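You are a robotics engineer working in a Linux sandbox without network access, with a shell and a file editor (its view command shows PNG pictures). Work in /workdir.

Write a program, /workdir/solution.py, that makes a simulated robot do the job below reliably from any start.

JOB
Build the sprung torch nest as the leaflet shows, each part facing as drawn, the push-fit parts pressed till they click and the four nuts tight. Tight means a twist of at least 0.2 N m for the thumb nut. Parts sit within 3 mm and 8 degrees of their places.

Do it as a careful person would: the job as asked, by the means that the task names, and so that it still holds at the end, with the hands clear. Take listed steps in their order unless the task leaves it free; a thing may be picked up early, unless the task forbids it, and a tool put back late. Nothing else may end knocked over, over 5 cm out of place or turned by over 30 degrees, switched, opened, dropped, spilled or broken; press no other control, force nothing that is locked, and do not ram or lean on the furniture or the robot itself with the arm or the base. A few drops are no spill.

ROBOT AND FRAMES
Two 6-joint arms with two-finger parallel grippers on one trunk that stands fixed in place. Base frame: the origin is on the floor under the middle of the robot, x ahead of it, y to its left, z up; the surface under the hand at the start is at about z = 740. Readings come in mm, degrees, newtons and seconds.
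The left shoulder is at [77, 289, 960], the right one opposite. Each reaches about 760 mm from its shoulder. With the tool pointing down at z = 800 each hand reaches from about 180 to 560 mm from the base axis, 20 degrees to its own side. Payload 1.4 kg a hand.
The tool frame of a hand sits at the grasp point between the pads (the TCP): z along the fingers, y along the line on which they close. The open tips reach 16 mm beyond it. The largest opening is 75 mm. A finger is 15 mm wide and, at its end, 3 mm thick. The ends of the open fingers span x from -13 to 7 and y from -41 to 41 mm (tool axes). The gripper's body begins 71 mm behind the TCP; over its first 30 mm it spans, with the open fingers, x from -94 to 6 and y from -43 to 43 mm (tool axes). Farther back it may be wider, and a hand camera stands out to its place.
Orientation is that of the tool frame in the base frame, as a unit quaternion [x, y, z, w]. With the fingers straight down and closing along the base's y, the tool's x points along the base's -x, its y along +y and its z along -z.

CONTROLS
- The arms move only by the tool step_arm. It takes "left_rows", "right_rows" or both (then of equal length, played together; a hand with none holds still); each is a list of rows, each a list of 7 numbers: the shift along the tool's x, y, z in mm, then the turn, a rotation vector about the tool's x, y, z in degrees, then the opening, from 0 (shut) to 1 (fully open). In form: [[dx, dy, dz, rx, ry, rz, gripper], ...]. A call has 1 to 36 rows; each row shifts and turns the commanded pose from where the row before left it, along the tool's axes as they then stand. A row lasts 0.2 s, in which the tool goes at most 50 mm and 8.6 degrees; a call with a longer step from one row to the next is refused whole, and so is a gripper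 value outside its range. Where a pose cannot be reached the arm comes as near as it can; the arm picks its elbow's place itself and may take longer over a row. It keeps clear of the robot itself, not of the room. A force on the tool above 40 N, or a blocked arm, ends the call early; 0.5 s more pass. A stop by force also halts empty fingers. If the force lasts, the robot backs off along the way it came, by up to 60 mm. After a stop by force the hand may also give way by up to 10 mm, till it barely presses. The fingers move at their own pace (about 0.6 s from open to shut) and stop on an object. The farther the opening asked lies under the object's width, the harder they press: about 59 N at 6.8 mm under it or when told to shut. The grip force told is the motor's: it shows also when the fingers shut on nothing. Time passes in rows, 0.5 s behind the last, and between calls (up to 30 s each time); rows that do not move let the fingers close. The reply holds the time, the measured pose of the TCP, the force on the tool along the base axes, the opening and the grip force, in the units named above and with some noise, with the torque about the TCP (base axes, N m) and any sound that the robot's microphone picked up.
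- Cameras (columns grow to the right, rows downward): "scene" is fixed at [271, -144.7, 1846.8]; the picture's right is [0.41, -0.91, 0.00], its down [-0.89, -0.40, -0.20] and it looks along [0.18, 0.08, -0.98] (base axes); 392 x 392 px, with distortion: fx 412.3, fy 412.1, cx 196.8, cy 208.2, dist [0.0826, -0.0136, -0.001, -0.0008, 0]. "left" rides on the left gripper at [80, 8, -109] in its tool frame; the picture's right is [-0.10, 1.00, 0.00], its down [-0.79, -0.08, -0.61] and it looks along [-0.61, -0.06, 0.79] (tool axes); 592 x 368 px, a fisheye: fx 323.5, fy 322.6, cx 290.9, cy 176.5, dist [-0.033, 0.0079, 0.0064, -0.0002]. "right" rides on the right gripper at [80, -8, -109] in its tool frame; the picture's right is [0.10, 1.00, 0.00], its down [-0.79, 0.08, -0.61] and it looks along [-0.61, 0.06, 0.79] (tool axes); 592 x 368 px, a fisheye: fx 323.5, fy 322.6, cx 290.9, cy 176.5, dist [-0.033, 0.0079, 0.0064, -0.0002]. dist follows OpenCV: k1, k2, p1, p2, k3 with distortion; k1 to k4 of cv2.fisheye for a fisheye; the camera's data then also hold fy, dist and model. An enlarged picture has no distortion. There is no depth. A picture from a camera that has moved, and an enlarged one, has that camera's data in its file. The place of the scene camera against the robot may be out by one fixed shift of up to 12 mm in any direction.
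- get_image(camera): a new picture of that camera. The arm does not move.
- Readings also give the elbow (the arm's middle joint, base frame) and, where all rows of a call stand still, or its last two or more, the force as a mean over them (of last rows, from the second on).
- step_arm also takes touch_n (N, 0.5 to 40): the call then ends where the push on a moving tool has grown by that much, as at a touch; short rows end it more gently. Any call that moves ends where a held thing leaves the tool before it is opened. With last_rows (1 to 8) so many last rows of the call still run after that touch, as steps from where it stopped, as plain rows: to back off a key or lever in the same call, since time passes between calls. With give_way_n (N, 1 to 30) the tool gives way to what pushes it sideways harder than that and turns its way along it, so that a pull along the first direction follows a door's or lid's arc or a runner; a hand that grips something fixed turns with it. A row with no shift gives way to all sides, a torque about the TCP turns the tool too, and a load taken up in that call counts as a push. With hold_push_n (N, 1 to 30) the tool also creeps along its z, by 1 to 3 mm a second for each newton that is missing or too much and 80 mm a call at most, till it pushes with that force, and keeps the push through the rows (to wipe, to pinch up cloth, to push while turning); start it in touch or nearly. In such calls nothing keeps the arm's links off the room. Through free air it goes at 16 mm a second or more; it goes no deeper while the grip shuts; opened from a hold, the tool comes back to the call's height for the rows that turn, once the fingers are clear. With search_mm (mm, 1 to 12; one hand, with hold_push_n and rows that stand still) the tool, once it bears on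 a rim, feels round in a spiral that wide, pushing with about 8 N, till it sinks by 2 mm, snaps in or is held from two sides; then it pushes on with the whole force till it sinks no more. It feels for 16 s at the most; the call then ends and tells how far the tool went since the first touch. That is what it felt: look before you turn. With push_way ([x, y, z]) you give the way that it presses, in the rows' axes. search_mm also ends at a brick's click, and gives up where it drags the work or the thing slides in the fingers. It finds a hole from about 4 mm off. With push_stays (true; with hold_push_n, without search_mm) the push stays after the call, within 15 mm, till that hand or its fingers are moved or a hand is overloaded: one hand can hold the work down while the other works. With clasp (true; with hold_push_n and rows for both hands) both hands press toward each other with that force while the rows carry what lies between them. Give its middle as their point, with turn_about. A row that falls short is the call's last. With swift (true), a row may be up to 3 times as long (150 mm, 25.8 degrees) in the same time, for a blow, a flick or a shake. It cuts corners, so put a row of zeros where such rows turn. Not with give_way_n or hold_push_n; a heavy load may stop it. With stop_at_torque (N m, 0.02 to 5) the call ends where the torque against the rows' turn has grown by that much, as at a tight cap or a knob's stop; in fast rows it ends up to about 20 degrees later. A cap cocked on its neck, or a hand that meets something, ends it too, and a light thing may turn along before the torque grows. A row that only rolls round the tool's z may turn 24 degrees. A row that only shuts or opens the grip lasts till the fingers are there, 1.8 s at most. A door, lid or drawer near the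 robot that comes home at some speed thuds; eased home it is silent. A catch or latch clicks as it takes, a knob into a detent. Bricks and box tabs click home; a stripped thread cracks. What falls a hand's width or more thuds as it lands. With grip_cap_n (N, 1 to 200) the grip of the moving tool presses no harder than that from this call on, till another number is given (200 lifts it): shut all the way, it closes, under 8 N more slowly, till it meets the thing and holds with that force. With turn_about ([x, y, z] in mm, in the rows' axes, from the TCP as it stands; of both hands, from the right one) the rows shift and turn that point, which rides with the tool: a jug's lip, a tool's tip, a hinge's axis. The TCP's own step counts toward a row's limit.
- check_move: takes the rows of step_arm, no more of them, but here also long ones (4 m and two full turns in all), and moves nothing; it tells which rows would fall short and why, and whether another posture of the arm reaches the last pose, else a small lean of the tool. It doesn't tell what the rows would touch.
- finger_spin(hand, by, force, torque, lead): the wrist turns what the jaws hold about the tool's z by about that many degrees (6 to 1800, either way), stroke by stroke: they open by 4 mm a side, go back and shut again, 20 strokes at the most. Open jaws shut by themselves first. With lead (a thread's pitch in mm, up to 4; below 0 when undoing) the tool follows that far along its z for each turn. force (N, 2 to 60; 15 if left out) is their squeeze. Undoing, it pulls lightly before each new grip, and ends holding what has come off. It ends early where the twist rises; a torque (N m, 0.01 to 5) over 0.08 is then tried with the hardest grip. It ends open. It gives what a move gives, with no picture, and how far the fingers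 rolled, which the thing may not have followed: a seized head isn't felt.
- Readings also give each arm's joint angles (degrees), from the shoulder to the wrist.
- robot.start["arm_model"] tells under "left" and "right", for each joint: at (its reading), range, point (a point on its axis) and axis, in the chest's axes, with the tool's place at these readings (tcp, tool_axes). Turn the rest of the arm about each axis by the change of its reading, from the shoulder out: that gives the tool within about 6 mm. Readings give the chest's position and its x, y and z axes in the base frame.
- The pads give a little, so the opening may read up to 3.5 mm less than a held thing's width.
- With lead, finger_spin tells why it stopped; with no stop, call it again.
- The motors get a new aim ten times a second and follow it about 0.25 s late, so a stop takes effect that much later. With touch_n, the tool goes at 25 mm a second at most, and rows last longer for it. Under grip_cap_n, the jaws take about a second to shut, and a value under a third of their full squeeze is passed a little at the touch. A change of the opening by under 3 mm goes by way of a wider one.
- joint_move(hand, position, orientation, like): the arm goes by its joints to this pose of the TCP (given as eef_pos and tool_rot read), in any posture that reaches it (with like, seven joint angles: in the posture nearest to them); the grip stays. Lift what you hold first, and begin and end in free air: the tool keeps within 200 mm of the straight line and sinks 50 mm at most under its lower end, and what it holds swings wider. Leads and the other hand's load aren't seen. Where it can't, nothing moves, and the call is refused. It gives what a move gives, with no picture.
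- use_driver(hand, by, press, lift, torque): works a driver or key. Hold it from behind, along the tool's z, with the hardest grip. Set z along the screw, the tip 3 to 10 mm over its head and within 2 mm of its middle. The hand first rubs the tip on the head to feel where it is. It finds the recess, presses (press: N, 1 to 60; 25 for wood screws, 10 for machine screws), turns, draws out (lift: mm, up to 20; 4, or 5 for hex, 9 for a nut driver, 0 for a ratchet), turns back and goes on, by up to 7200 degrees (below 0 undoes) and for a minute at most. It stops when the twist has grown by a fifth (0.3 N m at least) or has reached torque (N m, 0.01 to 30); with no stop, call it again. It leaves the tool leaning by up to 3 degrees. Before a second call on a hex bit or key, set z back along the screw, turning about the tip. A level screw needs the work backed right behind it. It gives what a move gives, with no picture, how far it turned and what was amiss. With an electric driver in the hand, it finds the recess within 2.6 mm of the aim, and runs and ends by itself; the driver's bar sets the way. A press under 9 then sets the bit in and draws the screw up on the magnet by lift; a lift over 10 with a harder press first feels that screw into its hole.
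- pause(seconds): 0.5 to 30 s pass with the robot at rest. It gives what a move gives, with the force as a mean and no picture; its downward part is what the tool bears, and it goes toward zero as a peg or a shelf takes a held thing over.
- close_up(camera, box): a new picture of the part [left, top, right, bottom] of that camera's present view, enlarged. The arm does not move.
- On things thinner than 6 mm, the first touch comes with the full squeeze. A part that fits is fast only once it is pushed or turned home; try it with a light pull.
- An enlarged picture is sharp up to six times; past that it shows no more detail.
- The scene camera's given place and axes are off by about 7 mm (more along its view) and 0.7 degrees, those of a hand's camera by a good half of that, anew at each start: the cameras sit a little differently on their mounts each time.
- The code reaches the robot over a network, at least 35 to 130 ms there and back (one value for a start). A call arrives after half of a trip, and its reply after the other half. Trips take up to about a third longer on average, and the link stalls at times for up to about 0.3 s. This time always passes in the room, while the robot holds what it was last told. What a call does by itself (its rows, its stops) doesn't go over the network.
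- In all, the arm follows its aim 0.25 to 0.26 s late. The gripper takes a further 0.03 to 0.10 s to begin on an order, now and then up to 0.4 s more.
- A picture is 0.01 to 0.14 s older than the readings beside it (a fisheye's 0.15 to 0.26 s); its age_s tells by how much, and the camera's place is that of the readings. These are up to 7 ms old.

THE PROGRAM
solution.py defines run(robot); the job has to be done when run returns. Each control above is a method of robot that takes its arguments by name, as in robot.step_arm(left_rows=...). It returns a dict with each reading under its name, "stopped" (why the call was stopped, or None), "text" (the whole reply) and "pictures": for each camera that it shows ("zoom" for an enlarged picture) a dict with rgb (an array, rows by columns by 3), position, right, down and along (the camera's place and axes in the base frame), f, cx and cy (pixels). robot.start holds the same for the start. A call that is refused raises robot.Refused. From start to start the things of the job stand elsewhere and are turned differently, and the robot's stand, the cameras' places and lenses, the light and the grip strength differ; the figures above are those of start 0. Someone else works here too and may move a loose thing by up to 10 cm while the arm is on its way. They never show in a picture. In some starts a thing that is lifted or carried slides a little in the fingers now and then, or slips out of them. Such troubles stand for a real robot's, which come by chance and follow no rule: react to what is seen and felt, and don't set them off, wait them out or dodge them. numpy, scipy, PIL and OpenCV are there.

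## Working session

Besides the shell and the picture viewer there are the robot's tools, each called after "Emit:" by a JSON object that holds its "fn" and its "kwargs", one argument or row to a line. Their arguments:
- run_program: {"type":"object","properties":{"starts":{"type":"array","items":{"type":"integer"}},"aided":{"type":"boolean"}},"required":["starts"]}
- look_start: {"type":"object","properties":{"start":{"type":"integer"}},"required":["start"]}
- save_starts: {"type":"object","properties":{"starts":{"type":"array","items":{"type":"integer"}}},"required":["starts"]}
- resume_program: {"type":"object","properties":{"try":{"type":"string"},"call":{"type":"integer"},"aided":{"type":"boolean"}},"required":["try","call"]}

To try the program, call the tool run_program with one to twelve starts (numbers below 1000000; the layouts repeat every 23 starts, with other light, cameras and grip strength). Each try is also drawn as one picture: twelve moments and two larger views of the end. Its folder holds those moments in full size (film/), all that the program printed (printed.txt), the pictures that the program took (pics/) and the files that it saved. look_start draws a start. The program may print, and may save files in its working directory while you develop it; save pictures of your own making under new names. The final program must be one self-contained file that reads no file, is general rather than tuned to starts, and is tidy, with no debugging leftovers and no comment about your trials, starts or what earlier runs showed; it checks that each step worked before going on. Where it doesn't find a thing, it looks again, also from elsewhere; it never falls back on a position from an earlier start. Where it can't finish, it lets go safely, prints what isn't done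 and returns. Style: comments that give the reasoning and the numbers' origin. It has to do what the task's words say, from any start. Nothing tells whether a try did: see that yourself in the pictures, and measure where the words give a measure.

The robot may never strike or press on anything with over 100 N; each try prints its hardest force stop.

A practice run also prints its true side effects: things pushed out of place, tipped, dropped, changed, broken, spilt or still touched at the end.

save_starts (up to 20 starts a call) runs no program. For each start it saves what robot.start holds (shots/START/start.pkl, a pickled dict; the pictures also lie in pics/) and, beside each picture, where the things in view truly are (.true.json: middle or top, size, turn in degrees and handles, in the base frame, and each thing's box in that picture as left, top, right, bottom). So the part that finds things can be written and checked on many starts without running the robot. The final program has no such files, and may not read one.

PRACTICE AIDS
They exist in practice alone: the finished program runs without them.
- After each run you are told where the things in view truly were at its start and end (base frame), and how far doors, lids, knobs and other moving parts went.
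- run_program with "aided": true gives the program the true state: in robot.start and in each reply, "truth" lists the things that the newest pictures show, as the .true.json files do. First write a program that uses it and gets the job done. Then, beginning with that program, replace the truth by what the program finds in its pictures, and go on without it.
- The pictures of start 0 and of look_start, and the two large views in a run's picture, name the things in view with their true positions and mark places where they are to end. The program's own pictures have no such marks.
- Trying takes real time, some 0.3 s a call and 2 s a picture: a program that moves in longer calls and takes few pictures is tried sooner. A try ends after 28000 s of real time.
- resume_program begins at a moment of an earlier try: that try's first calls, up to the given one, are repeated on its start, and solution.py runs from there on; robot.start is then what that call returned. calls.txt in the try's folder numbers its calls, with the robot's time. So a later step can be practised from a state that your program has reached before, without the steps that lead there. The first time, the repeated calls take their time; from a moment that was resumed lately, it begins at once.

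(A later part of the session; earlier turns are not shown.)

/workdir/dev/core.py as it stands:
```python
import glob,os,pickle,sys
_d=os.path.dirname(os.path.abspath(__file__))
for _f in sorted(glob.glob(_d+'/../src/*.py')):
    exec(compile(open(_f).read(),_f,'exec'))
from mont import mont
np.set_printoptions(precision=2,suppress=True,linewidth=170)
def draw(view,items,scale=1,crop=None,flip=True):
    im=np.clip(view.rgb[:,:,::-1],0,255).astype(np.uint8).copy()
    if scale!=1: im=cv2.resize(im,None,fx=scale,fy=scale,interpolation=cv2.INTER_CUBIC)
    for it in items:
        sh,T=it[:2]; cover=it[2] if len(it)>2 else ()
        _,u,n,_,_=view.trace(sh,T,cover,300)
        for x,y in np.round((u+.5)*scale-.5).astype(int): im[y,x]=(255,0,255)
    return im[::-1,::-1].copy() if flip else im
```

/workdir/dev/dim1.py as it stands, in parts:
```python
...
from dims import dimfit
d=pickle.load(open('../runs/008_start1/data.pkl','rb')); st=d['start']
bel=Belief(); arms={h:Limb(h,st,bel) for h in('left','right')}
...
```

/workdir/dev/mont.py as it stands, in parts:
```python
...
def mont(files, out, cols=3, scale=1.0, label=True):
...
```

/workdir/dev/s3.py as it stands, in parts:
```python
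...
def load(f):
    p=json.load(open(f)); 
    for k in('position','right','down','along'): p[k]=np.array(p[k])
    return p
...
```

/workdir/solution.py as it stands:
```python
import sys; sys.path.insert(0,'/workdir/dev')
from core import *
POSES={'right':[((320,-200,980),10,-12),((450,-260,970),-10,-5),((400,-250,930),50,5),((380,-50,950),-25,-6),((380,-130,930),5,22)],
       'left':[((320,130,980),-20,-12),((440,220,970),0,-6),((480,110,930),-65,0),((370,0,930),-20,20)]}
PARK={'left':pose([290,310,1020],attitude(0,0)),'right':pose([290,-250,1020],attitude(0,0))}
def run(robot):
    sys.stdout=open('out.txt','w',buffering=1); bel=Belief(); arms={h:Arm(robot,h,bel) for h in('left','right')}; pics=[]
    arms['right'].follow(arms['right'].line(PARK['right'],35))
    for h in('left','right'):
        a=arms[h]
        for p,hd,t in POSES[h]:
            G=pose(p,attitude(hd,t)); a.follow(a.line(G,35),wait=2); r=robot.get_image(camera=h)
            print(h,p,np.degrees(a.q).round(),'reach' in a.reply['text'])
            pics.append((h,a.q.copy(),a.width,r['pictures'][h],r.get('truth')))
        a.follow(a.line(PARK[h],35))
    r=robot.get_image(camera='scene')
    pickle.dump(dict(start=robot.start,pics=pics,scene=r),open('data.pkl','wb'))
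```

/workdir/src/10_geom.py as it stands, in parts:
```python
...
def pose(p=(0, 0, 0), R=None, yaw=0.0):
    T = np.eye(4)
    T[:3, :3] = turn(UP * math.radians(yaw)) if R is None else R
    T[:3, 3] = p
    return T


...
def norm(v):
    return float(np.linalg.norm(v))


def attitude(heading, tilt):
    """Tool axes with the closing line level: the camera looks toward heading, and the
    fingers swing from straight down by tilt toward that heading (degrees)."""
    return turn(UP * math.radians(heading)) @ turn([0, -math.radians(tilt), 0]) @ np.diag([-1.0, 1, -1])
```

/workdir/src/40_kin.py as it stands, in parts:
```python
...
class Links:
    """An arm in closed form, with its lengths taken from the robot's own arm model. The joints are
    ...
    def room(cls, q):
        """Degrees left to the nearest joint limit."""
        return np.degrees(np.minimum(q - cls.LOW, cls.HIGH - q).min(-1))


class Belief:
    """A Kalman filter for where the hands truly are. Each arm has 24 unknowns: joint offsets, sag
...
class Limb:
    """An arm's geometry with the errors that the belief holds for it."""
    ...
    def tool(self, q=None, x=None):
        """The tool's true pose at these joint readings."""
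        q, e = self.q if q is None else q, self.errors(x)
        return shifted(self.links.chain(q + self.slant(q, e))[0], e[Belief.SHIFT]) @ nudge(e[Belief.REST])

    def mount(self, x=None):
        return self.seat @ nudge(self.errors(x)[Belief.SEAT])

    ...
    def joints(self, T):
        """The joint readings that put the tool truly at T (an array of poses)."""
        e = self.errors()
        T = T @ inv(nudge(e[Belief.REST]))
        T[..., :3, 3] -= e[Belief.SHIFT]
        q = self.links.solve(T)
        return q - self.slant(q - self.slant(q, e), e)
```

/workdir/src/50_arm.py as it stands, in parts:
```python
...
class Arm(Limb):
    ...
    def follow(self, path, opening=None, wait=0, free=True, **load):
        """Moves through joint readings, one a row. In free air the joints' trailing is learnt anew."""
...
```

```bash
cd /workdir; ls v | head -80; ls start0/pics shots; cat dev/mont.py; ls runs/015_start3; python3 -c "
import json
d=json.load(open('shots/3/pics/000_scene.true.json')) if __import__('os').path.exists('shots/3/pics/000_scene.true.json') else None
for t in d['things']: print(t)
"
```

```text
a.png
b.png
c.png
shots:
0
1
10
11
2
3
4
5
6
7
8
9

start0/pics:
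000_left.json
000_left.png
000_right.json
000_right.png
000_scene.json
000_scene.png
import sys, cv2, numpy as np
def mont(files, out, cols=3, scale=1.0, label=True):
    ims=[]
    for f in files:
        im=cv2.imread(f) if isinstance(f,str) else f
        if scale!=1: im=cv2.resize(im,None,fx=scale,fy=scale,interpolation=cv2.INTER_CUBIC if scale>1 else cv2.INTER_AREA)
        if label and isinstance(f,str): cv2.putText(im,f.split('/')[-1][:-4],(3,12),0,0.4,(0,0,255),1)
        ims.append(im)
    h=max(i.shape[0] for i in ims); w=max(i.shape[1] for i in ims)
    rows=(len(ims)+cols-1)//cols
    M=np.zeros((rows*h,cols*w,3),np.uint8)
    for k,im in enumerate(ims):
        M[k//cols*h:k//cols*h+im.shape[0],k%cols*w:k%cols*w+im.shape[1]]=im
    cv2.imwrite(out,M)
if __name__=='__main__':
    mont(sys.argv[4:],sys.argv[1],int(sys.argv[2]),float(sys.argv[3]))
calls.txt
data.pkl
film
film.png
out.txt
pics
printed.txt
solution.py
{'name': 'nest base', 'centre': [573.0, -147.0, 779.0], 'size': [220.0, 104.0, 78.0], 'yaw': -94.0, 'tilt': 0, 'foot_top_z': [740.0, 818.0], 'box': [139, 133, 238, 234]}
{'name': 'die spring', 'centre': [441.0, 141.0, 755.0], 'size': [19.0, 19.0, 30.0], 'yaw': -16.0, 'tilt': 0, 'foot_top_z': [740.0, 770.0], 'box': [153, 316, 163, 329]}
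{'name': 'die spring', 'centre': [518.0, 76.0, 755.0], 'size': [19.0, 19.0, 30.0], 'yaw': -9.0, 'tilt': 0, 'foot_top_z': [740.0, 770.0], 'box': [143, 269, 153, 282]}
{'name': 'die spring', 'centre': [359.0, 38.0, 755.0], 'size': [19.0, 19.0, 30.0], 'yaw': 78.0, 'tilt': 0, 'foot_top_z': [740.0, 770.0], 'box': [216, 299, 226, 312]}
{'name': 'die spring', 'centre': [459.0, -20.0, 755.0], 'size': [19.0, 19.0, 30.0], 'yaw': -89.0, 'tilt': 0, 'foot_top_z': [740.0, 770.0], 'box': [193, 249, 202, 261]}
{'name': 'nest plate', 'centre': [656.0, 145.0, 751.0], 'size': [200.0, 96.0, 21.0], 'yaw': 94.0, 'tilt': 0, 'foot_top_z': [740.0, 761.0], 'box': [27, 218, 122, 318]}
{'name': 'guide bush', 'centre': [383.0, -89.0, 748.0], 'size': [22.0, 22.0, 16.0], 'yaw': -55.0, 'tilt': 0, 'foot_top_z': [740.0, 755.0], 'box': [241, 245, 252, 256]}
{'name': 'guide bush', 'centre': [667.0, -75.0, 748.0], 'size': [22.0, 22.0, 16.0], 'yaw': -80.0, 'tilt': 0, 'foot_top_z': [740.0, 755.0], 'box': [132, 180, 142, 190]}
{'name': 'guide bush', 'centre': [335.0, -464.0, 748.0], 'size': [22.0, 22.0, 16.0], 'yaw': -103.0, 'tilt': 0, 'foot_top_z': [740.0, 755.0], 'box': [348, 132, 360, 142]}
{'name': 'guide bush', 'centre': [393.0, -408.0, 748.0], 'size': [22.0, 22.0, 16.0], 'yaw': 130.0, 'tilt': 0, 'foot_top_z': [740.0, 755.0], 'box': [315, 137, 325, 146]}
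{'name': 'limit switch', 'centre': [285.0, -31.0, 755.0], 'size': [28.0, 14.0, 29.0], 'yaw': 89.0, 'tilt': 0, 'foot_top_z': [740.0, 769.0], 'box': [263, 291, 277, 307]}
{'name': 'stop buffer', 'centre': [489.0, 221.0, 753.0], 'size': [18.0, 18.0, 25.0], 'yaw': -111.0, 'tilt': 0, 'foot_top_z': [740.0, 765.0], 'box': [108, 337, 119, 348]}
{'name': 'stop buffer', 'centre': [622.0, 2.0, 753.0], 'size': [18.0, 18.0, 25.0], 'yaw': 86.0, 'tilt': 0, 'foot_top_z': [740.0, 765.0], 'box': [126, 216, 136, 228]}
{'name': 'thumb nut', 'centre': [535.0, -407.0, 747.0], 'size': [26.0, 26.0, 15.0], 'yaw': 64.0, 'tilt': 0, 'foot_top_z': [740.0, 755.0], 'box': [261, 106, 273, 117]}
{'name': 'thumb nut', 'centre': [373.0, -325.0, 747.0], 'size': [26.0, 26.0, 15.0], 'yaw': 83.0, 'tilt': 0, 'foot_top_z': [740.0, 755.0], 'box': [302, 167, 314, 179]}
{'name': 'thumb nut', 'centre': [728.0, -379.0, 747.0], 'size': [26.0, 26.0, 15.0], 'yaw': 20.0, 'tilt': 0, 'foot_top_z': [740.0, 755.0], 'box': [189, 76, 199, 87]}
```

View /workdir/start0/pics/000_scene.png

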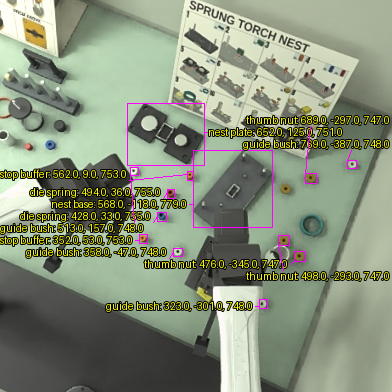

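```bash
cd /workdir/dev; cat > t1.py <<'E'
from core import *
d=pickle.load(open('../runs/015_start3/data.pkl','rb'))
ims=[p[3]['rgb'][::-1,::-1,::-1].copy() for p in d['pics']]
mont(ims,'../v/a.png',3,1)
print([ (p[0],np.degrees(p[1]).round()) for p in d['pics']])
E
python3 t1.py; cat ../runs/015_start3/solution.py | head -8; ls ../pics | head -30
```

```text
[('left', array([-14.,  18.,  72., 101.,  -1.,  -3.])), ('left', array([-2., 33., 55., 96.,  3., -0.])), ('left', array([-27.,  29.,  70.,  67.,  -1.,  41.])), ('left', array([-47.,  23.,  75.,  69.,  -9., -25.])), ('right', array([  0.,   4.,  76., 101.,   0.,  -1.])), ('right', array([-20.,  29.,  56.,  94.,  -4.,  -8.])), ('right', array([  2.,   1.,  87.,  71.,  -3., -44.])), ('right', array([34., 43., 54., 89.,  2., 65.])), ('right', array([26., 12., 93., 53., 15., 22.]))]
import sys; sys.path.insert(0,'/workdir/dev')
from core import *
POSES={'right':[((330,-210,1000),15,-18),((430,-320,980),0,-5),((420,-290,940),50,5),((390,-30,960),-30,-8),((400,-130,930),5,20)],
       'left':[((330,120,1000),-20,-18),((440,210,980),-5,-8),((480,110,940),-65,0),((380,-10,940),-20,15)]}
PARK={'left':pose([290,330,1040],attitude(0,0)),'right':pose([290,-310,1040],attitude(0,0))}
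def run(robot):
    sys.stdout=open('out.txt','w',buffering=1); bel=Belief(); arms={h:Arm(robot,h,bel) for h in('left','right')}; pics=[]
    arms['right'].follow(arms['right'].line(PARK['right'],35))
```

View /workdir/v/a.png

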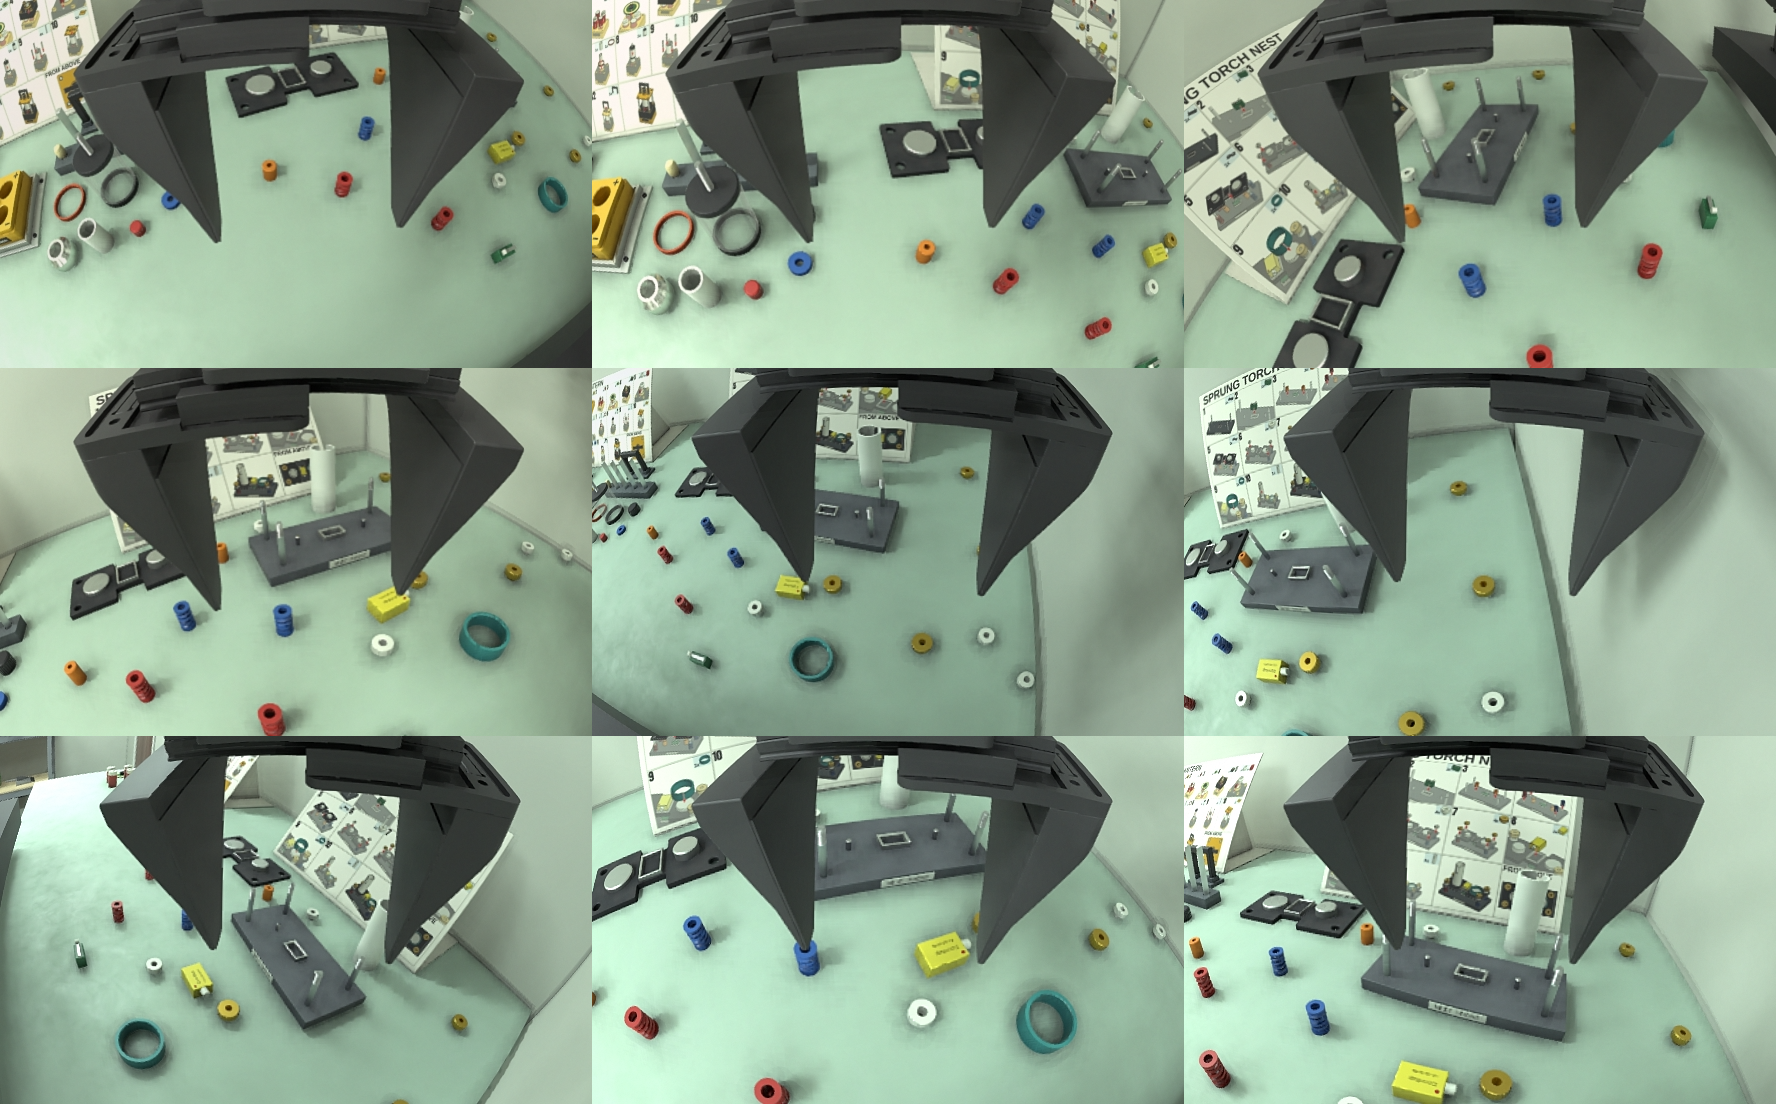

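```bash
cd /workdir/dev; cat > t1.py <<'E'
from core import *
d=pickle.load(open('../runs/015_start3/data.pkl','rb')); st=d['start']
bel=Belief(); arms={h:Limb(h,st,bel) for h in('left','right')}
for h,s in(('left',1),('right',-1)):
    a=arms[h]
    for p,hd,t in [((300,240,950),0,3),((480,240,965),0,15),((490,60,965),-15,22),((330,50,950),-15,8),((430,170,930),-45,25),((300,290,990),0,8)]:
        G=pose((p[0],s*p[1],p[2]),attitude(s*hd,t)); q=a.joints(G[None])[0]; print(h,p,np.degrees(q).round(),Links.room(q).round(),(G@a.mount())[:3,3])
E
python3 t1.py
cat > ../solution.py <<'E'
import sys; sys.path.insert(0,'/workdir/dev')
from core import *
POSES=[((300,240,950),0,3),((480,240,965),0,15),((430,170,930),-45,25),((490,60,965),-15,22),((330,50,950),-15,8)]
def go(a,G,wait=2):
    q=a.joints(G[None])[0]; n=math.ceil(max(norm(G[:3,3]-a.tool()[:3,3])/35,np.degrees(abs(q-a.q).max())/6))
    a.follow(np.linspace(a.q,q,n+1)[1:],wait=wait)
def run(robot):
    sys.stdout=open('out.txt','w',buffering=1); bel=Belief(); arms={h:Arm(robot,h,bel) for h in('left','right')}; pics=[]
    go(arms['right'],pose([300,-270,990],attitude(0,8)),0)
    for h,s in(('left',1),('right',-1)):
        a=arms[h]
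        for p,hd,t in POSES:
            go(a,pose((p[0],s*p[1],p[2]),attitude(s*hd,t))); r=robot.get_image(camera=h)
            print(h,p,np.degrees(a.q).round(),'reach' in a.reply['text'])
            pics.append((h,a.q.copy(),a.width,r['pictures'][h],r.get('truth')))
        go(a,pose([300,s*270,990],attitude(0,8)),0)
    r=robot.get_image(camera='scene')
    pickle.dump(dict(start=robot.start,pics=pics,scene=r),open('data.pkl','wb'))
E
```

```text
left (300, 240, 950) [-12.   2.  96.  80.  -1. -12.] 18.0 [ 212.79  247.7  1054.87]
left (480, 240, 965) [-8. 30. 55. 80. -2. -8.] 18.0 [ 372.9   247.7  1049.45]
left (490, 60, 965) [-30.  42.  37.  80.  -5. -14.] 18.0 [ 379.37   97.62 1035.77]
left (330, 50, 950) [-41.  23.  68.  81.  -4. -26.] 17.0 [ 239.25   82.29 1046.87]
left (430, 170, 930) [-17.  15.  86.  57.  11.  25.] 41.0 [350.49 260.4  994.57]
left (300, 290, 990) [-2. -5. 92. 84. -0. -2.] 14.0 [ 203.99  297.7  1086.87]
right (300, 240, 950) [12.  2. 96. 80.  1. 12.] 18.0 [ 214.85 -248.83 1054.74]
right (480, 240, 965) [ 8. 30. 55. 80.  2.  8.] 18.0 [ 374.94 -248.83 1049.75]
right (490, 60, 965) [30. 42. 37. 80.  5. 14.] 18.0 [ 381.58  -98.19 1036.31]
right (330, 50, 950) [41. 23. 68. 81.  4. 26.] 17.0 [ 241.54  -82.85 1046.92]
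right (430, 170, 930) [ 17.  15.  86.  57. -11. -25.] 41.0 [ 352.68 -259.81  995.22]
right (300, 290, 990) [ 2. -5. 92. 84.  0.  2.] 14.0 [ 206.05 -298.83 1086.92]
```

Emit:
{"fn": "run_program", "kwargs": {
  "starts": [0,1,2,5,6,8,10,11]
}}

```text
start 0: the program ran to its end; ended at 29 s after 24 calls; force stops 0; side effects: none; picture: runs/016_start0/film.png
truly, at the start (base frame, mm): nest base middle [568.0, -118.0, 779.0], turned -15.0 degrees; die spring middle [494.0, 36.0, 755.0], turned 37.0 degrees; die spring middle [428.0, 33.0, 755.0], turned 30.0 degrees; die spring middle [441.0, 253.0, 755.0], turned -19.0 degrees; die spring middle [423.0, 174.0, 755.0], turned -50.0 degrees; nest plate middle [652.0, 125.0, 751.0], turned 83.0 degrees; guide bush middle [513.0, 157.0, 748.0], turned 137.0 degrees; guide bush middle [323.0, -301.0, 748.0], turned 117.0 degrees; guide bush middle [358.0, -47.0, 748.0], turned -50.0 degrees; guide bush middle [769.0, -387.0, 748.0], turned 160.0 degrees; limit switch middle [364.0, -171.0, 755.0], turned 149.0 degrees; stop buffer middle [352.0, 53.0, 753.0], turned -92.0 degrees; stop buffer middle [562.0, 9.0, 753.0], turned -65.0 degrees; thumb nut middle [476.0, -345.0, 747.0], turned 3.0 degrees; thumb nut middle [689.0, -297.0, 747.0], turned -32.0 degrees; thumb nut middle [498.0, -293.0, 747.0], turned 167.0 degrees
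truly, at the end (base frame, mm): nest base middle [568.0, -118.0, 779.0], turned -15.0 degrees; die spring middle [494.0, 36.0, 755.0], turned 37.0 degrees; die spring middle [428.0, 33.0, 755.0], turned 30.0 degrees; die spring middle [441.0, 253.0, 755.0], turned -19.0 degrees; die spring middle [423.0, 174.0, 755.0], turned -50.0 degrees; nest plate middle [652.0, 125.0, 751.0], turned 83.0 degrees; guide bush middle [513.0, 157.0, 748.0], turned 137.0 degrees; guide bush middle [323.0, -301.0, 748.0], turned 117.0 degrees; guide bush middle [358.0, -47.0, 748.0], turned -50.0 degrees; guide bush middle [769.0, -387.0, 748.0], turned 160.0 degrees; limit switch middle [364.0, -171.0, 755.0], turned 149.0 degrees; stop buffer middle [352.0, 53.0, 753.0], turned -92.0 degrees; stop buffer middle [562.0, 9.0, 753.0], turned -65.0 degrees; thumb nut middle [476.0, -345.0, 747.0], turned 3.0 degrees; thumb nut middle [689.0, -297.0, 747.0], turned -32.0 degrees; thumb nut middle [498.0, -293.0, 747.0], turned 167.0 degrees

start 1: the program ran to its end; ended at 29 s after 24 calls; force stops 0; side effects: none; picture: runs/016_start1/film.png
truly, at the start (base frame, mm): nest base middle [544.0, -113.0, 779.0], turned -91.0 degrees; die spring middle [379.0, 61.0, 755.0], turned -97.0 degrees; die spring middle [646.0, -22.0, 755.0], turned -93.0 degrees; die spring middle [551.0, 169.0, 755.0], turned -172.0 degrees; die spring middle [402.0, -20.0, 755.0], turned 103.0 degrees; nest plate middle [659.0, 138.0, 751.0], turned -91.0 degrees; guide bush middle [391.0, -169.0, 748.0], turned 155.0 degrees; guide bush middle [447.0, -108.0, 748.0], turned -63.0 degrees; guide bush middle [401.0, -347.0, 748.0], turned 88.0 degrees; guide bush middle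 [447.0, -319.0, 748.0], turned -106.0 degrees; limit switch middle [457.0, 220.0, 755.0], turned 74.0 degrees; stop buffer middle [448.0, 123.0, 753.0], turned 162.0 degrees; stop buffer middle [455.0, 31.0, 753.0], turned 102.0 degrees; thumb nut middle [652.0, -421.0, 747.0], turned 158.0 degrees; thumb nut middle [291.0, -274.0, 747.0], turned -134.0 degrees; thumb nut middle [459.0, -259.0, 747.0], turned 179.0 degrees
truly, at the end (base frame, mm): nest base middle [544.0, -113.0, 779.0], turned -91.0 degrees; die spring middle [379.0, 61.0, 755.0], turned -97.0 degrees; die spring middle [646.0, -22.0, 755.0], turned -93.0 degrees; die spring middle [551.0, 169.0, 755.0], turned -172.0 degrees; die spring middle [402.0, -20.0, 755.0], turned 103.0 degrees; nest plate middle [659.0, 138.0, 751.0], turned -91.0 degrees; guide bush middle [391.0, -169.0, 748.0], turned 155.0 degrees; guide bush middle [447.0, -108.0, 748.0], turned -63.0 degrees; guide bush middle [401.0, -347.0, 748.0], turned 88.0 degrees; guide bush middle [447.0, -319.0, 748.0], turned -106.0 degrees; limit switch middle [457.0, 220.0, 755.0], turned 74.0 degrees; stop buffer middle [448.0, 123.0, 753.0], turned 162.0 degrees; stop buffer middle [455.0, 31.0, 753.0], turned 102.0 degrees; thumb nut middle [652.0, -421.0, 747.0], turned 158.0 degrees; thumb nut middle [291.0, -274.0, 747.0], turned -134.0 degrees; thumb nut middle [459.0, -259.0, 747.0], turned 179.0 degrees

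start 2: the program ran to its end; ended at 30 s after 24 calls; force stops 0; side effects: none; picture: runs/016_start2/film.png
truly, at the start (base frame, mm): nest base middle [600.0, -55.0, 779.0], turned -90.0 degrees; die spring middle [476.0, 158.0, 755.0], turned 128.0 degrees; die spring middle [414.0, 82.0, 755.0], turned 54.0 degrees; die spring middle [602.0, 123.0, 755.0], turned 35.0 degrees; die spring middle [362.0, 192.0, 755.0], turned -140.0 degrees; nest plate middle [718.0, 162.0, 751.0], turned -91.0 degrees; guide bush middle [379.0, -41.0, 748.0], turned 30.0 degrees; guide bush middle [526.0, -268.0, 748.0], turned -60.0 degrees; guide bush middle [516.0, -214.0, 748.0], turned 134.0 degrees; guide bush middle [429.0, -88.0, 748.0], turned -149.0 degrees; limit switch middle [714.0, -316.0, 755.0], turned -64.0 degrees; stop buffer middle [543.0, 318.0, 753.0], turned 13.0 degrees; stop buffer middle [561.0, 180.0, 753.0], turned 88.0 degrees; thumb nut middle [428.0, -212.0, 747.0], turned 143.0 degrees; thumb nut middle [702.0, 28.0, 747.0], turned -10.0 degrees; thumb nut middle [484.0, 36.0, 747.0], turned -34.0 degrees
truly, at the end (base frame, mm): nest base middle [600.0, -55.0, 779.0], turned -90.0 degrees; die spring middle [476.0, 158.0, 755.0], turned 128.0 degrees; die spring middle [414.0, 82.0, 755.0], turned 54.0 degrees; die spring middle [602.0, 123.0, 755.0], turned 35.0 degrees; die spring middle [362.0, 192.0, 755.0], turned -140.0 degrees; nest plate middle [718.0, 162.0, 751.0], turned -91.0 degrees; guide bush middle [379.0, -41.0, 748.0], turned 30.0 degrees; guide bush middle [526.0, -268.0, 748.0], turned -60.0 degrees; guide bush middle [516.0, -214.0, 748.0], turned 134.0 degrees; guide bush middle [429.0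, -88.0, 748.0], turned -149.0 degrees; limit switch middle [714.0, -316.0, 755.0], turned -64.0 degrees; stop buffer middle [543.0, 318.0, 753.0], turned 13.0 degrees; stop buffer middle [561.0, 180.0, 753.0], turned 88.0 degrees; thumb nut middle [428.0, -212.0, 747.0], turned 143.0 degrees; thumb nut middle [702.0, 28.0, 747.0], turned -10.0 degrees; thumb nut middle [484.0, 36.0, 747.0], turned -34.0 degrees

start 5: the program ran to its end; ended at 29 s after 24 calls; force stops 0; side effects: none; picture: runs/016_start5/film.png
truly, at the start (base frame, mm): nest base middle [532.0, -78.0, 779.0], turned -90.0 degrees; die spring middle [338.0, -10.0, 755.0], turned 102.0 degrees; die spring middle [533.0, 212.0, 755.0], turned -20.0 degrees; die spring middle [403.0, -183.0, 755.0], turned 40.0 degrees; die spring middle [293.0, 9.0, 755.0], turned 136.0 degrees; nest plate middle [639.0, 202.0, 751.0], turned 71.0 degrees; guide bush middle [423.0, -12.0, 748.0], turned 15.0 degrees; guide bush middle [588.0, -315.0, 748.0], turned 91.0 degrees; guide bush middle [499.0, -271.0, 748.0], turned -134.0 degrees; guide bush middle [682.0, -279.0, 748.0], turned 123.0 degrees; limit switch middle [690.0, -97.0, 755.0], turned -53.0 degrees; stop buffer middle [401.0, 49.0, 753.0], turned -160.0 degrees; stop buffer middle [465.0, 144.0, 753.0], turned -125.0 degrees; thumb nut middle [465.0, -346.0, 747.0], turned -161.0 degrees; thumb nut middle [371.0, -331.0, 747.0], turned 81.0 degrees; thumb nut middle [317.0, -242.0, 747.0], turned -136.0 degrees
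truly, at the end (base frame, mm): nest base middle [532.0, -78.0, 779.0], turned -90.0 degrees; die spring middle [338.0, -10.0, 755.0], turned 102.0 degrees; die spring middle [533.0, 212.0, 755.0], turned -20.0 degrees; die spring middle [403.0, -183.0, 755.0], turned 40.0 degrees; die spring middle [293.0, 9.0, 755.0], turned 136.0 degrees; nest plate middle [639.0, 202.0, 751.0], turned 71.0 degrees; guide bush middle [423.0, -12.0, 748.0], turned 15.0 degrees; guide bush middle [588.0, -315.0, 748.0], turned 91.0 degrees; guide bush middle [499.0, -271.0, 748.0], turned -134.0 degrees; guide bush middle [682.0, -279.0, 748.0], turned 123.0 degrees; limit switch middle [690.0, -97.0, 755.0], turned -53.0 degrees; stop buffer middle [401.0, 49.0, 753.0], turned -160.0 degrees; stop buffer middle [465.0, 144.0, 753.0], turned -125.0 degrees; thumb nut middle [465.0, -346.0, 747.0], turned -161.0 degrees; thumb nut middle [371.0, -331.0, 747.0], turned 81.0 degrees; thumb nut middle [317.0, -242.0, 747.0], turned -136.0 degrees

start 6: the program ran to its end; ended at 30 s after 24 calls; force stops 0; side effects: none; picture: runs/016_start6/film.png
truly, at the start (base frame, mm): nest base middle [561.0, -76.0, 779.0], turned -87.0 degrees; die spring middle [745.0, 186.0, 755.0], turned -100.0 degrees; die spring middle [348.0, 189.0, 755.0], turned -160.0 degrees; die spring middle [359.0, 29.0, 755.0], turned 108.0 degrees; die spring middle [555.0, 133.0, 755.0], turned 57.0 degrees; nest plate middle [658.0, 166.0, 751.0], turned -90.0 degrees; guide bush middle [363.0, -124.0, 748.0], turned -23.0 degrees; guide bush middle [600.0, -366.0, 748.0], turned -115.0 degrees; guide bush middle [333.0, -46.0, 748.0], turned -68.0 degrees; guide bush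 middle [429.0, -121.0, 748.0], turned -41.0 degrees; limit switch middle [444.0, 297.0, 755.0], turned 51.0 degrees; stop buffer middle [409.0, 46.0, 753.0], turned -18.0 degrees; stop buffer middle [441.0, -19.0, 753.0], turned 112.0 degrees; thumb nut middle [626.0, -264.0, 747.0], turned 116.0 degrees; thumb nut middle [302.0, -184.0, 747.0], turned 42.0 degrees; thumb nut middle [327.0, -365.0, 747.0], turned -81.0 degrees
truly, at the end (base frame, mm): nest base middle [561.0, -76.0, 779.0], turned -87.0 degrees; die spring middle [745.0, 186.0, 755.0], turned -100.0 degrees; die spring middle [348.0, 189.0, 755.0], turned -160.0 degrees; die spring middle [359.0, 29.0, 755.0], turned 108.0 degrees; die spring middle [555.0, 133.0, 755.0], turned 57.0 degrees; nest plate middle [658.0, 166.0, 751.0], turned -90.0 degrees; guide bush middle [363.0, -124.0, 748.0], turned -23.0 degrees; guide bush middle [600.0, -366.0, 748.0], turned -115.0 degrees; guide bush middle [333.0, -46.0, 748.0], turned -68.0 degrees; guide bush middle [429.0, -121.0, 748.0], turned -41.0 degrees; limit switch middle [444.0, 297.0, 755.0], turned 51.0 degrees; stop buffer middle [409.0, 46.0, 753.0], turned -18.0 degrees; stop buffer middle [441.0, -19.0, 753.0], turned 112.0 degrees; thumb nut middle [626.0, -264.0, 747.0], turned 116.0 degrees; thumb nut middle [302.0, -184.0, 747.0], turned 42.0 degrees; thumb nut middle [327.0, -365.0, 747.0], turned -81.0 degrees

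start 8: the program ran to its end; ended at 29 s after 24 calls; force stops 0; side effects: none; picture: runs/016_start8/film.png
truly, at the start (base frame, mm): nest base middle [550.0, -105.0, 779.0], turned -90.0 degrees; die spring middle [642.0, 14.0, 755.0], turned -133.0 degrees; die spring middle [435.0, 256.0, 755.0], turned 128.0 degrees; die spring middle [523.0, 47.0, 755.0], turned -157.0 degrees; die spring middle [533.0, 234.0, 755.0], turned -123.0 degrees; nest plate middle [660.0, 165.0, 751.0], turned 92.0 degrees; guide bush middle [304.0, -184.0, 748.0], turned -36.0 degrees; guide bush middle [409.0, -271.0, 748.0], turned -110.0 degrees; guide bush middle [457.0, -360.0, 748.0], turned 139.0 degrees; guide bush middle [473.0, -296.0, 748.0], turned -115.0 degrees; limit switch middle [405.0, 104.0, 755.0], turned 111.0 degrees; stop buffer middle [479.0, 48.0, 753.0], turned 106.0 degrees; stop buffer middle [411.0, -170.0, 753.0], turned 172.0 degrees; thumb nut middle [662.0, -249.0, 747.0], turned -24.0 degrees; thumb nut middle [460.0, -84.0, 747.0], turned -96.0 degrees; thumb nut middle [464.0, -163.0, 747.0], turned 148.0 degrees
truly, at the end (base frame, mm): nest base middle [550.0, -105.0, 779.0], turned -90.0 degrees; die spring middle [642.0, 14.0, 755.0], turned -133.0 degrees; die spring middle [435.0, 256.0, 755.0], turned 128.0 degrees; die spring middle [523.0, 47.0, 755.0], turned -157.0 degrees; die spring middle [533.0, 234.0, 755.0], turned -123.0 degrees; nest plate middle [660.0, 165.0, 751.0], turned 92.0 degrees; guide bush middle [304.0, -184.0, 748.0], turned -36.0 degrees; guide bush middle [409.0, -271.0, 748.0], turned -110.0 degrees; guide bush middle [457.0, -360.0, 748.0], turned 139.0 degrees; guide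 bush middle [473.0, -296.0, 748.0], turned -115.0 degrees; limit switch middle [405.0, 104.0, 755.0], turned 111.0 degrees; stop buffer middle [479.0, 48.0, 753.0], turned 106.0 degrees; stop buffer middle [411.0, -170.0, 753.0], turned 172.0 degrees; thumb nut middle [662.0, -249.0, 747.0], turned -24.0 degrees; thumb nut middle [460.0, -84.0, 747.0], turned -96.0 degrees; thumb nut middle [464.0, -163.0, 747.0], turned 148.0 degrees

start 10: the program ran to its end; ended at 29 s after 24 calls; force stops 0; side effects: none; picture: runs/016_start10/film.png
truly, at the start (base frame, mm): nest base middle [539.0, -57.0, 779.0], turned -89.0 degrees; die spring middle [649.0, -15.0, 755.0], turned -32.0 degrees; die spring middle [443.0, -3.0, 755.0], turned -16.0 degrees; die spring middle [383.0, 177.0, 755.0], turned -73.0 degrees; die spring middle [426.0, 238.0, 755.0], turned -53.0 degrees; nest plate middle [629.0, 202.0, 751.0], turned -82.0 degrees; guide bush middle [587.0, -359.0, 748.0], turned -28.0 degrees; guide bush middle [667.0, -396.0, 748.0], turned 162.0 degrees; guide bush middle [407.0, -114.0, 748.0], turned -53.0 degrees; guide bush middle [755.0, -298.0, 748.0], turned 142.0 degrees; limit switch middle [449.0, -280.0, 755.0], turned 128.0 degrees; stop buffer middle [674.0, -68.0, 753.0], turned 93.0 degrees; stop buffer middle [435.0, 65.0, 753.0], turned -154.0 degrees; thumb nut middle [418.0, -202.0, 747.0], turned -128.0 degrees; thumb nut middle [511.0, -245.0, 747.0], turned -9.0 degrees; thumb nut middle [444.0, -65.0, 747.0], turned -66.0 degrees
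truly, at the end (base frame, mm): nest base middle [539.0, -57.0, 779.0], turned -89.0 degrees; die spring middle [649.0, -15.0, 755.0], turned -32.0 degrees; die spring middle [443.0, -3.0, 755.0], turned -16.0 degrees; die spring middle [383.0, 177.0, 755.0], turned -73.0 degrees; die spring middle [426.0, 238.0, 755.0], turned -53.0 degrees; nest plate middle [629.0, 202.0, 751.0], turned -82.0 degrees; guide bush middle [587.0, -359.0, 748.0], turned -28.0 degrees; guide bush middle [667.0, -396.0, 748.0], turned 162.0 degrees; guide bush middle [407.0, -114.0, 748.0], turned -53.0 degrees; guide bush middle [755.0, -298.0, 748.0], turned 142.0 degrees; limit switch middle [449.0, -280.0, 755.0], turned 128.0 degrees; stop buffer middle [674.0, -68.0, 753.0], turned 93.0 degrees; stop buffer middle [435.0, 65.0, 753.0], turned -154.0 degrees; thumb nut middle [418.0, -202.0, 747.0], turned -128.0 degrees; thumb nut middle [511.0, -245.0, 747.0], turned -9.0 degrees; thumb nut middle [444.0, -65.0, 747.0], turned -66.0 degrees

start 11: the program ran to its end; ended at 29 s after 24 calls; force stops 0; side effects: none; picture: runs/016_start11/film.png
truly, at the start (base frame, mm): nest base middle [551.0, -52.0, 779.0], turned -97.0 degrees; die spring middle [444.0, -208.0, 755.0], turned -159.0 degrees; die spring middle [590.0, 309.0, 755.0], turned 91.0 degrees; die spring middle [549.0, -228.0, 755.0], turned 26.0 degrees; die spring middle [412.0, 228.0, 755.0], turned 14.0 degrees; nest plate middle [668.0, 224.0, 751.0], turned -93.0 degrees; guide bush middle [416.0, -71.0, 748.0], turned -18.0 degrees; guide bush middle [614.0, -200.0, 748.0], turned 60.0 degrees; guide bush middle [420.0, -255.0, 748.0], turned -14.0 degrees; guide bush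 middle [596.0, -273.0, 748.0], turned 48.0 degrees; limit switch middle [538.0, 118.0, 755.0], turned 171.0 degrees; stop buffer middle [433.0, 58.0, 753.0], turned -160.0 degrees; stop buffer middle [322.0, -10.0, 753.0], turned -25.0 degrees; thumb nut middle [319.0, -251.0, 747.0], turned 79.0 degrees; thumb nut middle [368.0, -267.0, 747.0], turned -142.0 degrees; thumb nut middle [677.0, -49.0, 747.0], turned 143.0 degrees
truly, at the end (base frame, mm): nest base middle [551.0, -52.0, 779.0], turned -97.0 degrees; die spring middle [444.0, -208.0, 755.0], turned -159.0 degrees; die spring middle [590.0, 309.0, 755.0], turned 91.0 degrees; die spring middle [549.0, -228.0, 755.0], turned 26.0 degrees; die spring middle [412.0, 228.0, 755.0], turned 14.0 degrees; nest plate middle [668.0, 224.0, 751.0], turned -93.0 degrees; guide bush middle [416.0, -71.0, 748.0], turned -18.0 degrees; guide bush middle [614.0, -200.0, 748.0], turned 60.0 degrees; guide bush middle [420.0, -255.0, 748.0], turned -14.0 degrees; guide bush middle [596.0, -273.0, 748.0], turned 48.0 degrees; limit switch middle [538.0, 118.0, 755.0], turned 171.0 degrees; stop buffer middle [433.0, 58.0, 753.0], turned -160.0 degrees; stop buffer middle [322.0, -10.0, 753.0], turned -25.0 degrees; thumb nut middle [319.0, -251.0, 747.0], turned 79.0 degrees; thumb nut middle [368.0, -267.0, 747.0], turned -142.0 degrees; thumb nut middle [677.0, -49.0, 747.0], turned 143.0 degrees
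```

```bash
cd /workdir/dev; cat > t1.py <<'E'
from core import *
n=sys.argv[1]
d=pickle.load(open(f'../runs/016_start{n}/data.pkl','rb'))
ims=[p[3]['rgb'][::-1,::-1,::-1].copy() for p in d['pics']]+[d['scene']['pictures']['scene']['rgb'][:368,:,::-1].copy()]
mont(ims,'../v/a.png',3,1)
E
python3 t1.py 11
```

```text
(no output)
```

View /workdir/v/a.png

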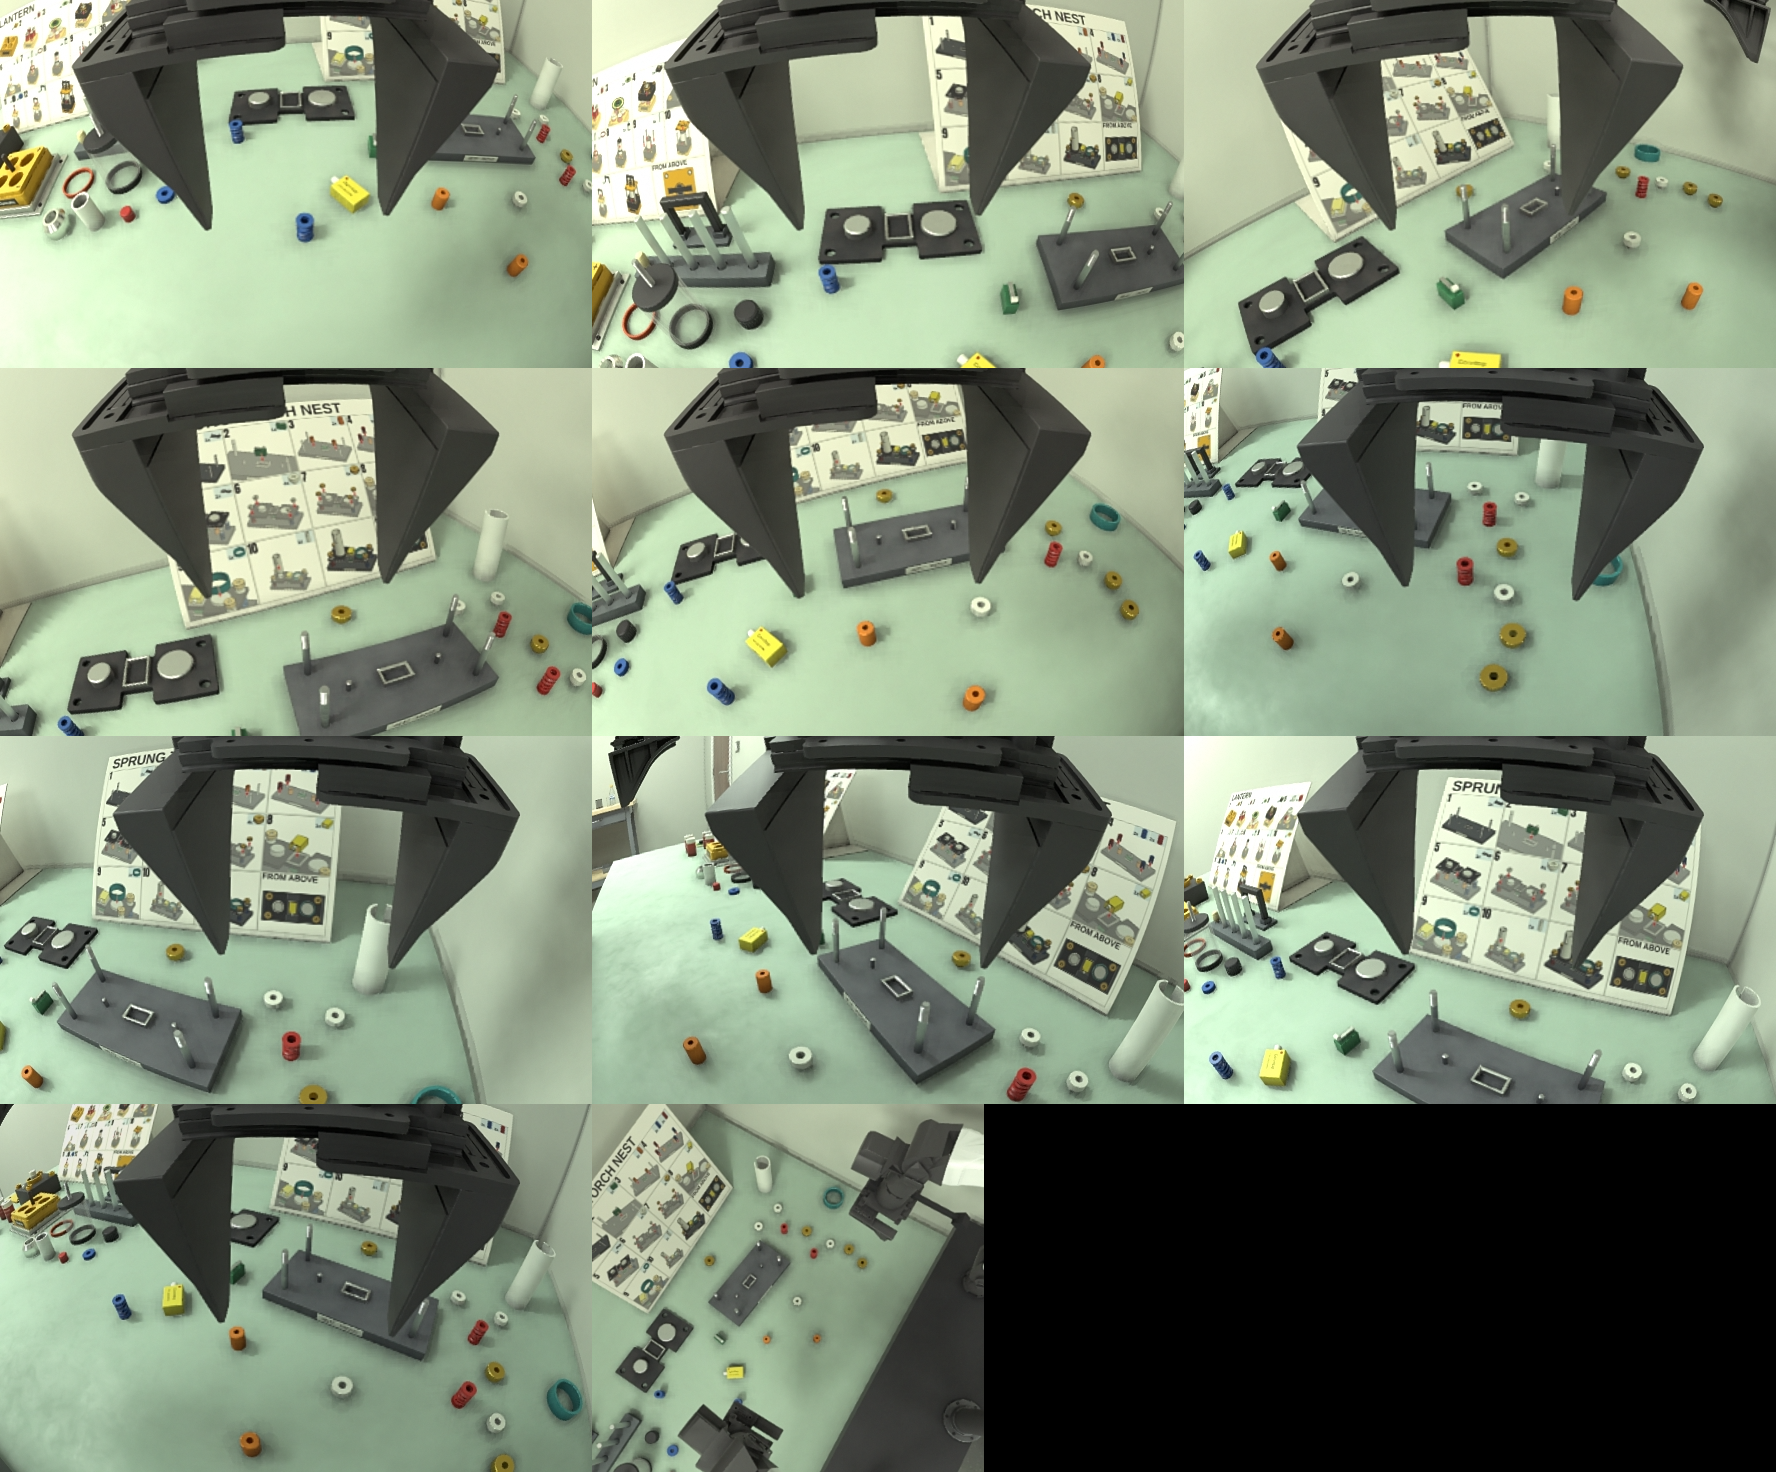

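```bash
cd /workdir/dev; cat > t1.py <<'E'
from core import *
d=pickle.load(open('../runs/008_start1/data.pkl','rb'))
ims=[]
for i in range(9,44,2):
    im=d['pics'][i]['rgb'][::-1,::-1,::-1].copy(); cv2.putText(im,str(i),(5,30),0,1,(0,0,255),2); ims.append(im)
mont(ims,'../v/a.png',6,.5)
E
python3 t1.py; cat dims.py
```

```text
from core import *
def dimfit(make,D,free,obs,iters=4,far=1.2,slack=(30,30,30,8,8,8),sig=2.0):
    """obs: list of [views,T,cover,(slack,prior)]; joint least squares for the dimensions"""
    D={k:v+(np.random.rand()*.02 if k in free else 0) for k,v in D.items()}; D0=dict(D)
    for it in range(iters):
        sh=make(D); alts=[make({**D,k:D[k]+1e-5}) for k in free]
        H=np.eye(len(free))/sig**2; g=np.array([(D0[k]-D[k])/sig**2 for k in free]); shares=[]
        for o in obs:
            sl,pr=(o[3],o[4]) if len(o)>3 else (slack,None)
            f=refine(o[0],sh,o[1],sl,o[2],2.0,pr); o[1]=T=f.T; shares.append(f.share); AA=[];rr=[];ww=[]
            for v in o[0]:
                P,u,n,tone,w=v.trace(sh,T,o[2]); 
                dP=[v.trace(a,T,o[2])[0] for a in alts]
                if any(len(x)!=len(P) for x in dP) or len(P)<8: continue
                zoom=v.focal[0]/323.5; span=max(2,far*zoom); steps=np.arange(-span-.5,span+.6,.25); G=v.contrast(u,n,tone,steps)
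                peak=(G[:,1:-1]>=G[:,:-2])&(G[:,1:-1]>G[:,2:]); vote=np.sqrt(G[:,1:-1])*peak*np.exp(-.7*(steps[1:-1]/span)**2); k=vote.argmax(1)+1
                s=steps[k]; seen=np.clip((G[np.arange(len(k)),k]-1.5)/4,0,1)*(vote.max(1)>0); sg=.25+.09*zoom
                Y=apply(T,P); pull=np.stack([((v.pixel(Y+.01*T[:3,a])-u)*n).sum(1)/.01 for a in range(3)],1)
                AA.append(np.c_[pull,np.cross(P,pull),np.stack([((x-P)*pull).sum(1)/1e-5 for x in dP],1)]/sg); rr.append(s/sg); ww.append(w*seen/(1+(s/sg/2.5)**2)**2*min(1,100/w.sum()))
            if not AA: continue
            A=np.vstack(AA); r=np.concatenate(rr); w=np.concatenate(ww); N=A.T@(A*w[:,None]); b=A.T@(w*r)
            hold=np.diag(1/np.r_[sl[:3],np.radians(sl[3:])]**2); N[:6,:6]+=hold
            if pr is not None: b[:6]-=hold@six(inv(pr)@T)
            K=np.linalg.solve(N[:6,:6],N[:6,6:]); H+=N[6:,6:]-N[6:,:6]@K; g+=b[6:]-K.T@b[:6]
        x=np.linalg.solve(H,g)
        for k,dx in zip(free,x): D[k]+=dx
    sd=np.sqrt(np.diag(np.linalg.inv(H)))
    print('share %.2f'%np.mean(shares),' '.join('%s=%.2f(%.2f)'%(k,D[k],e) for k,e in zip(free,sd)))
    return D
```

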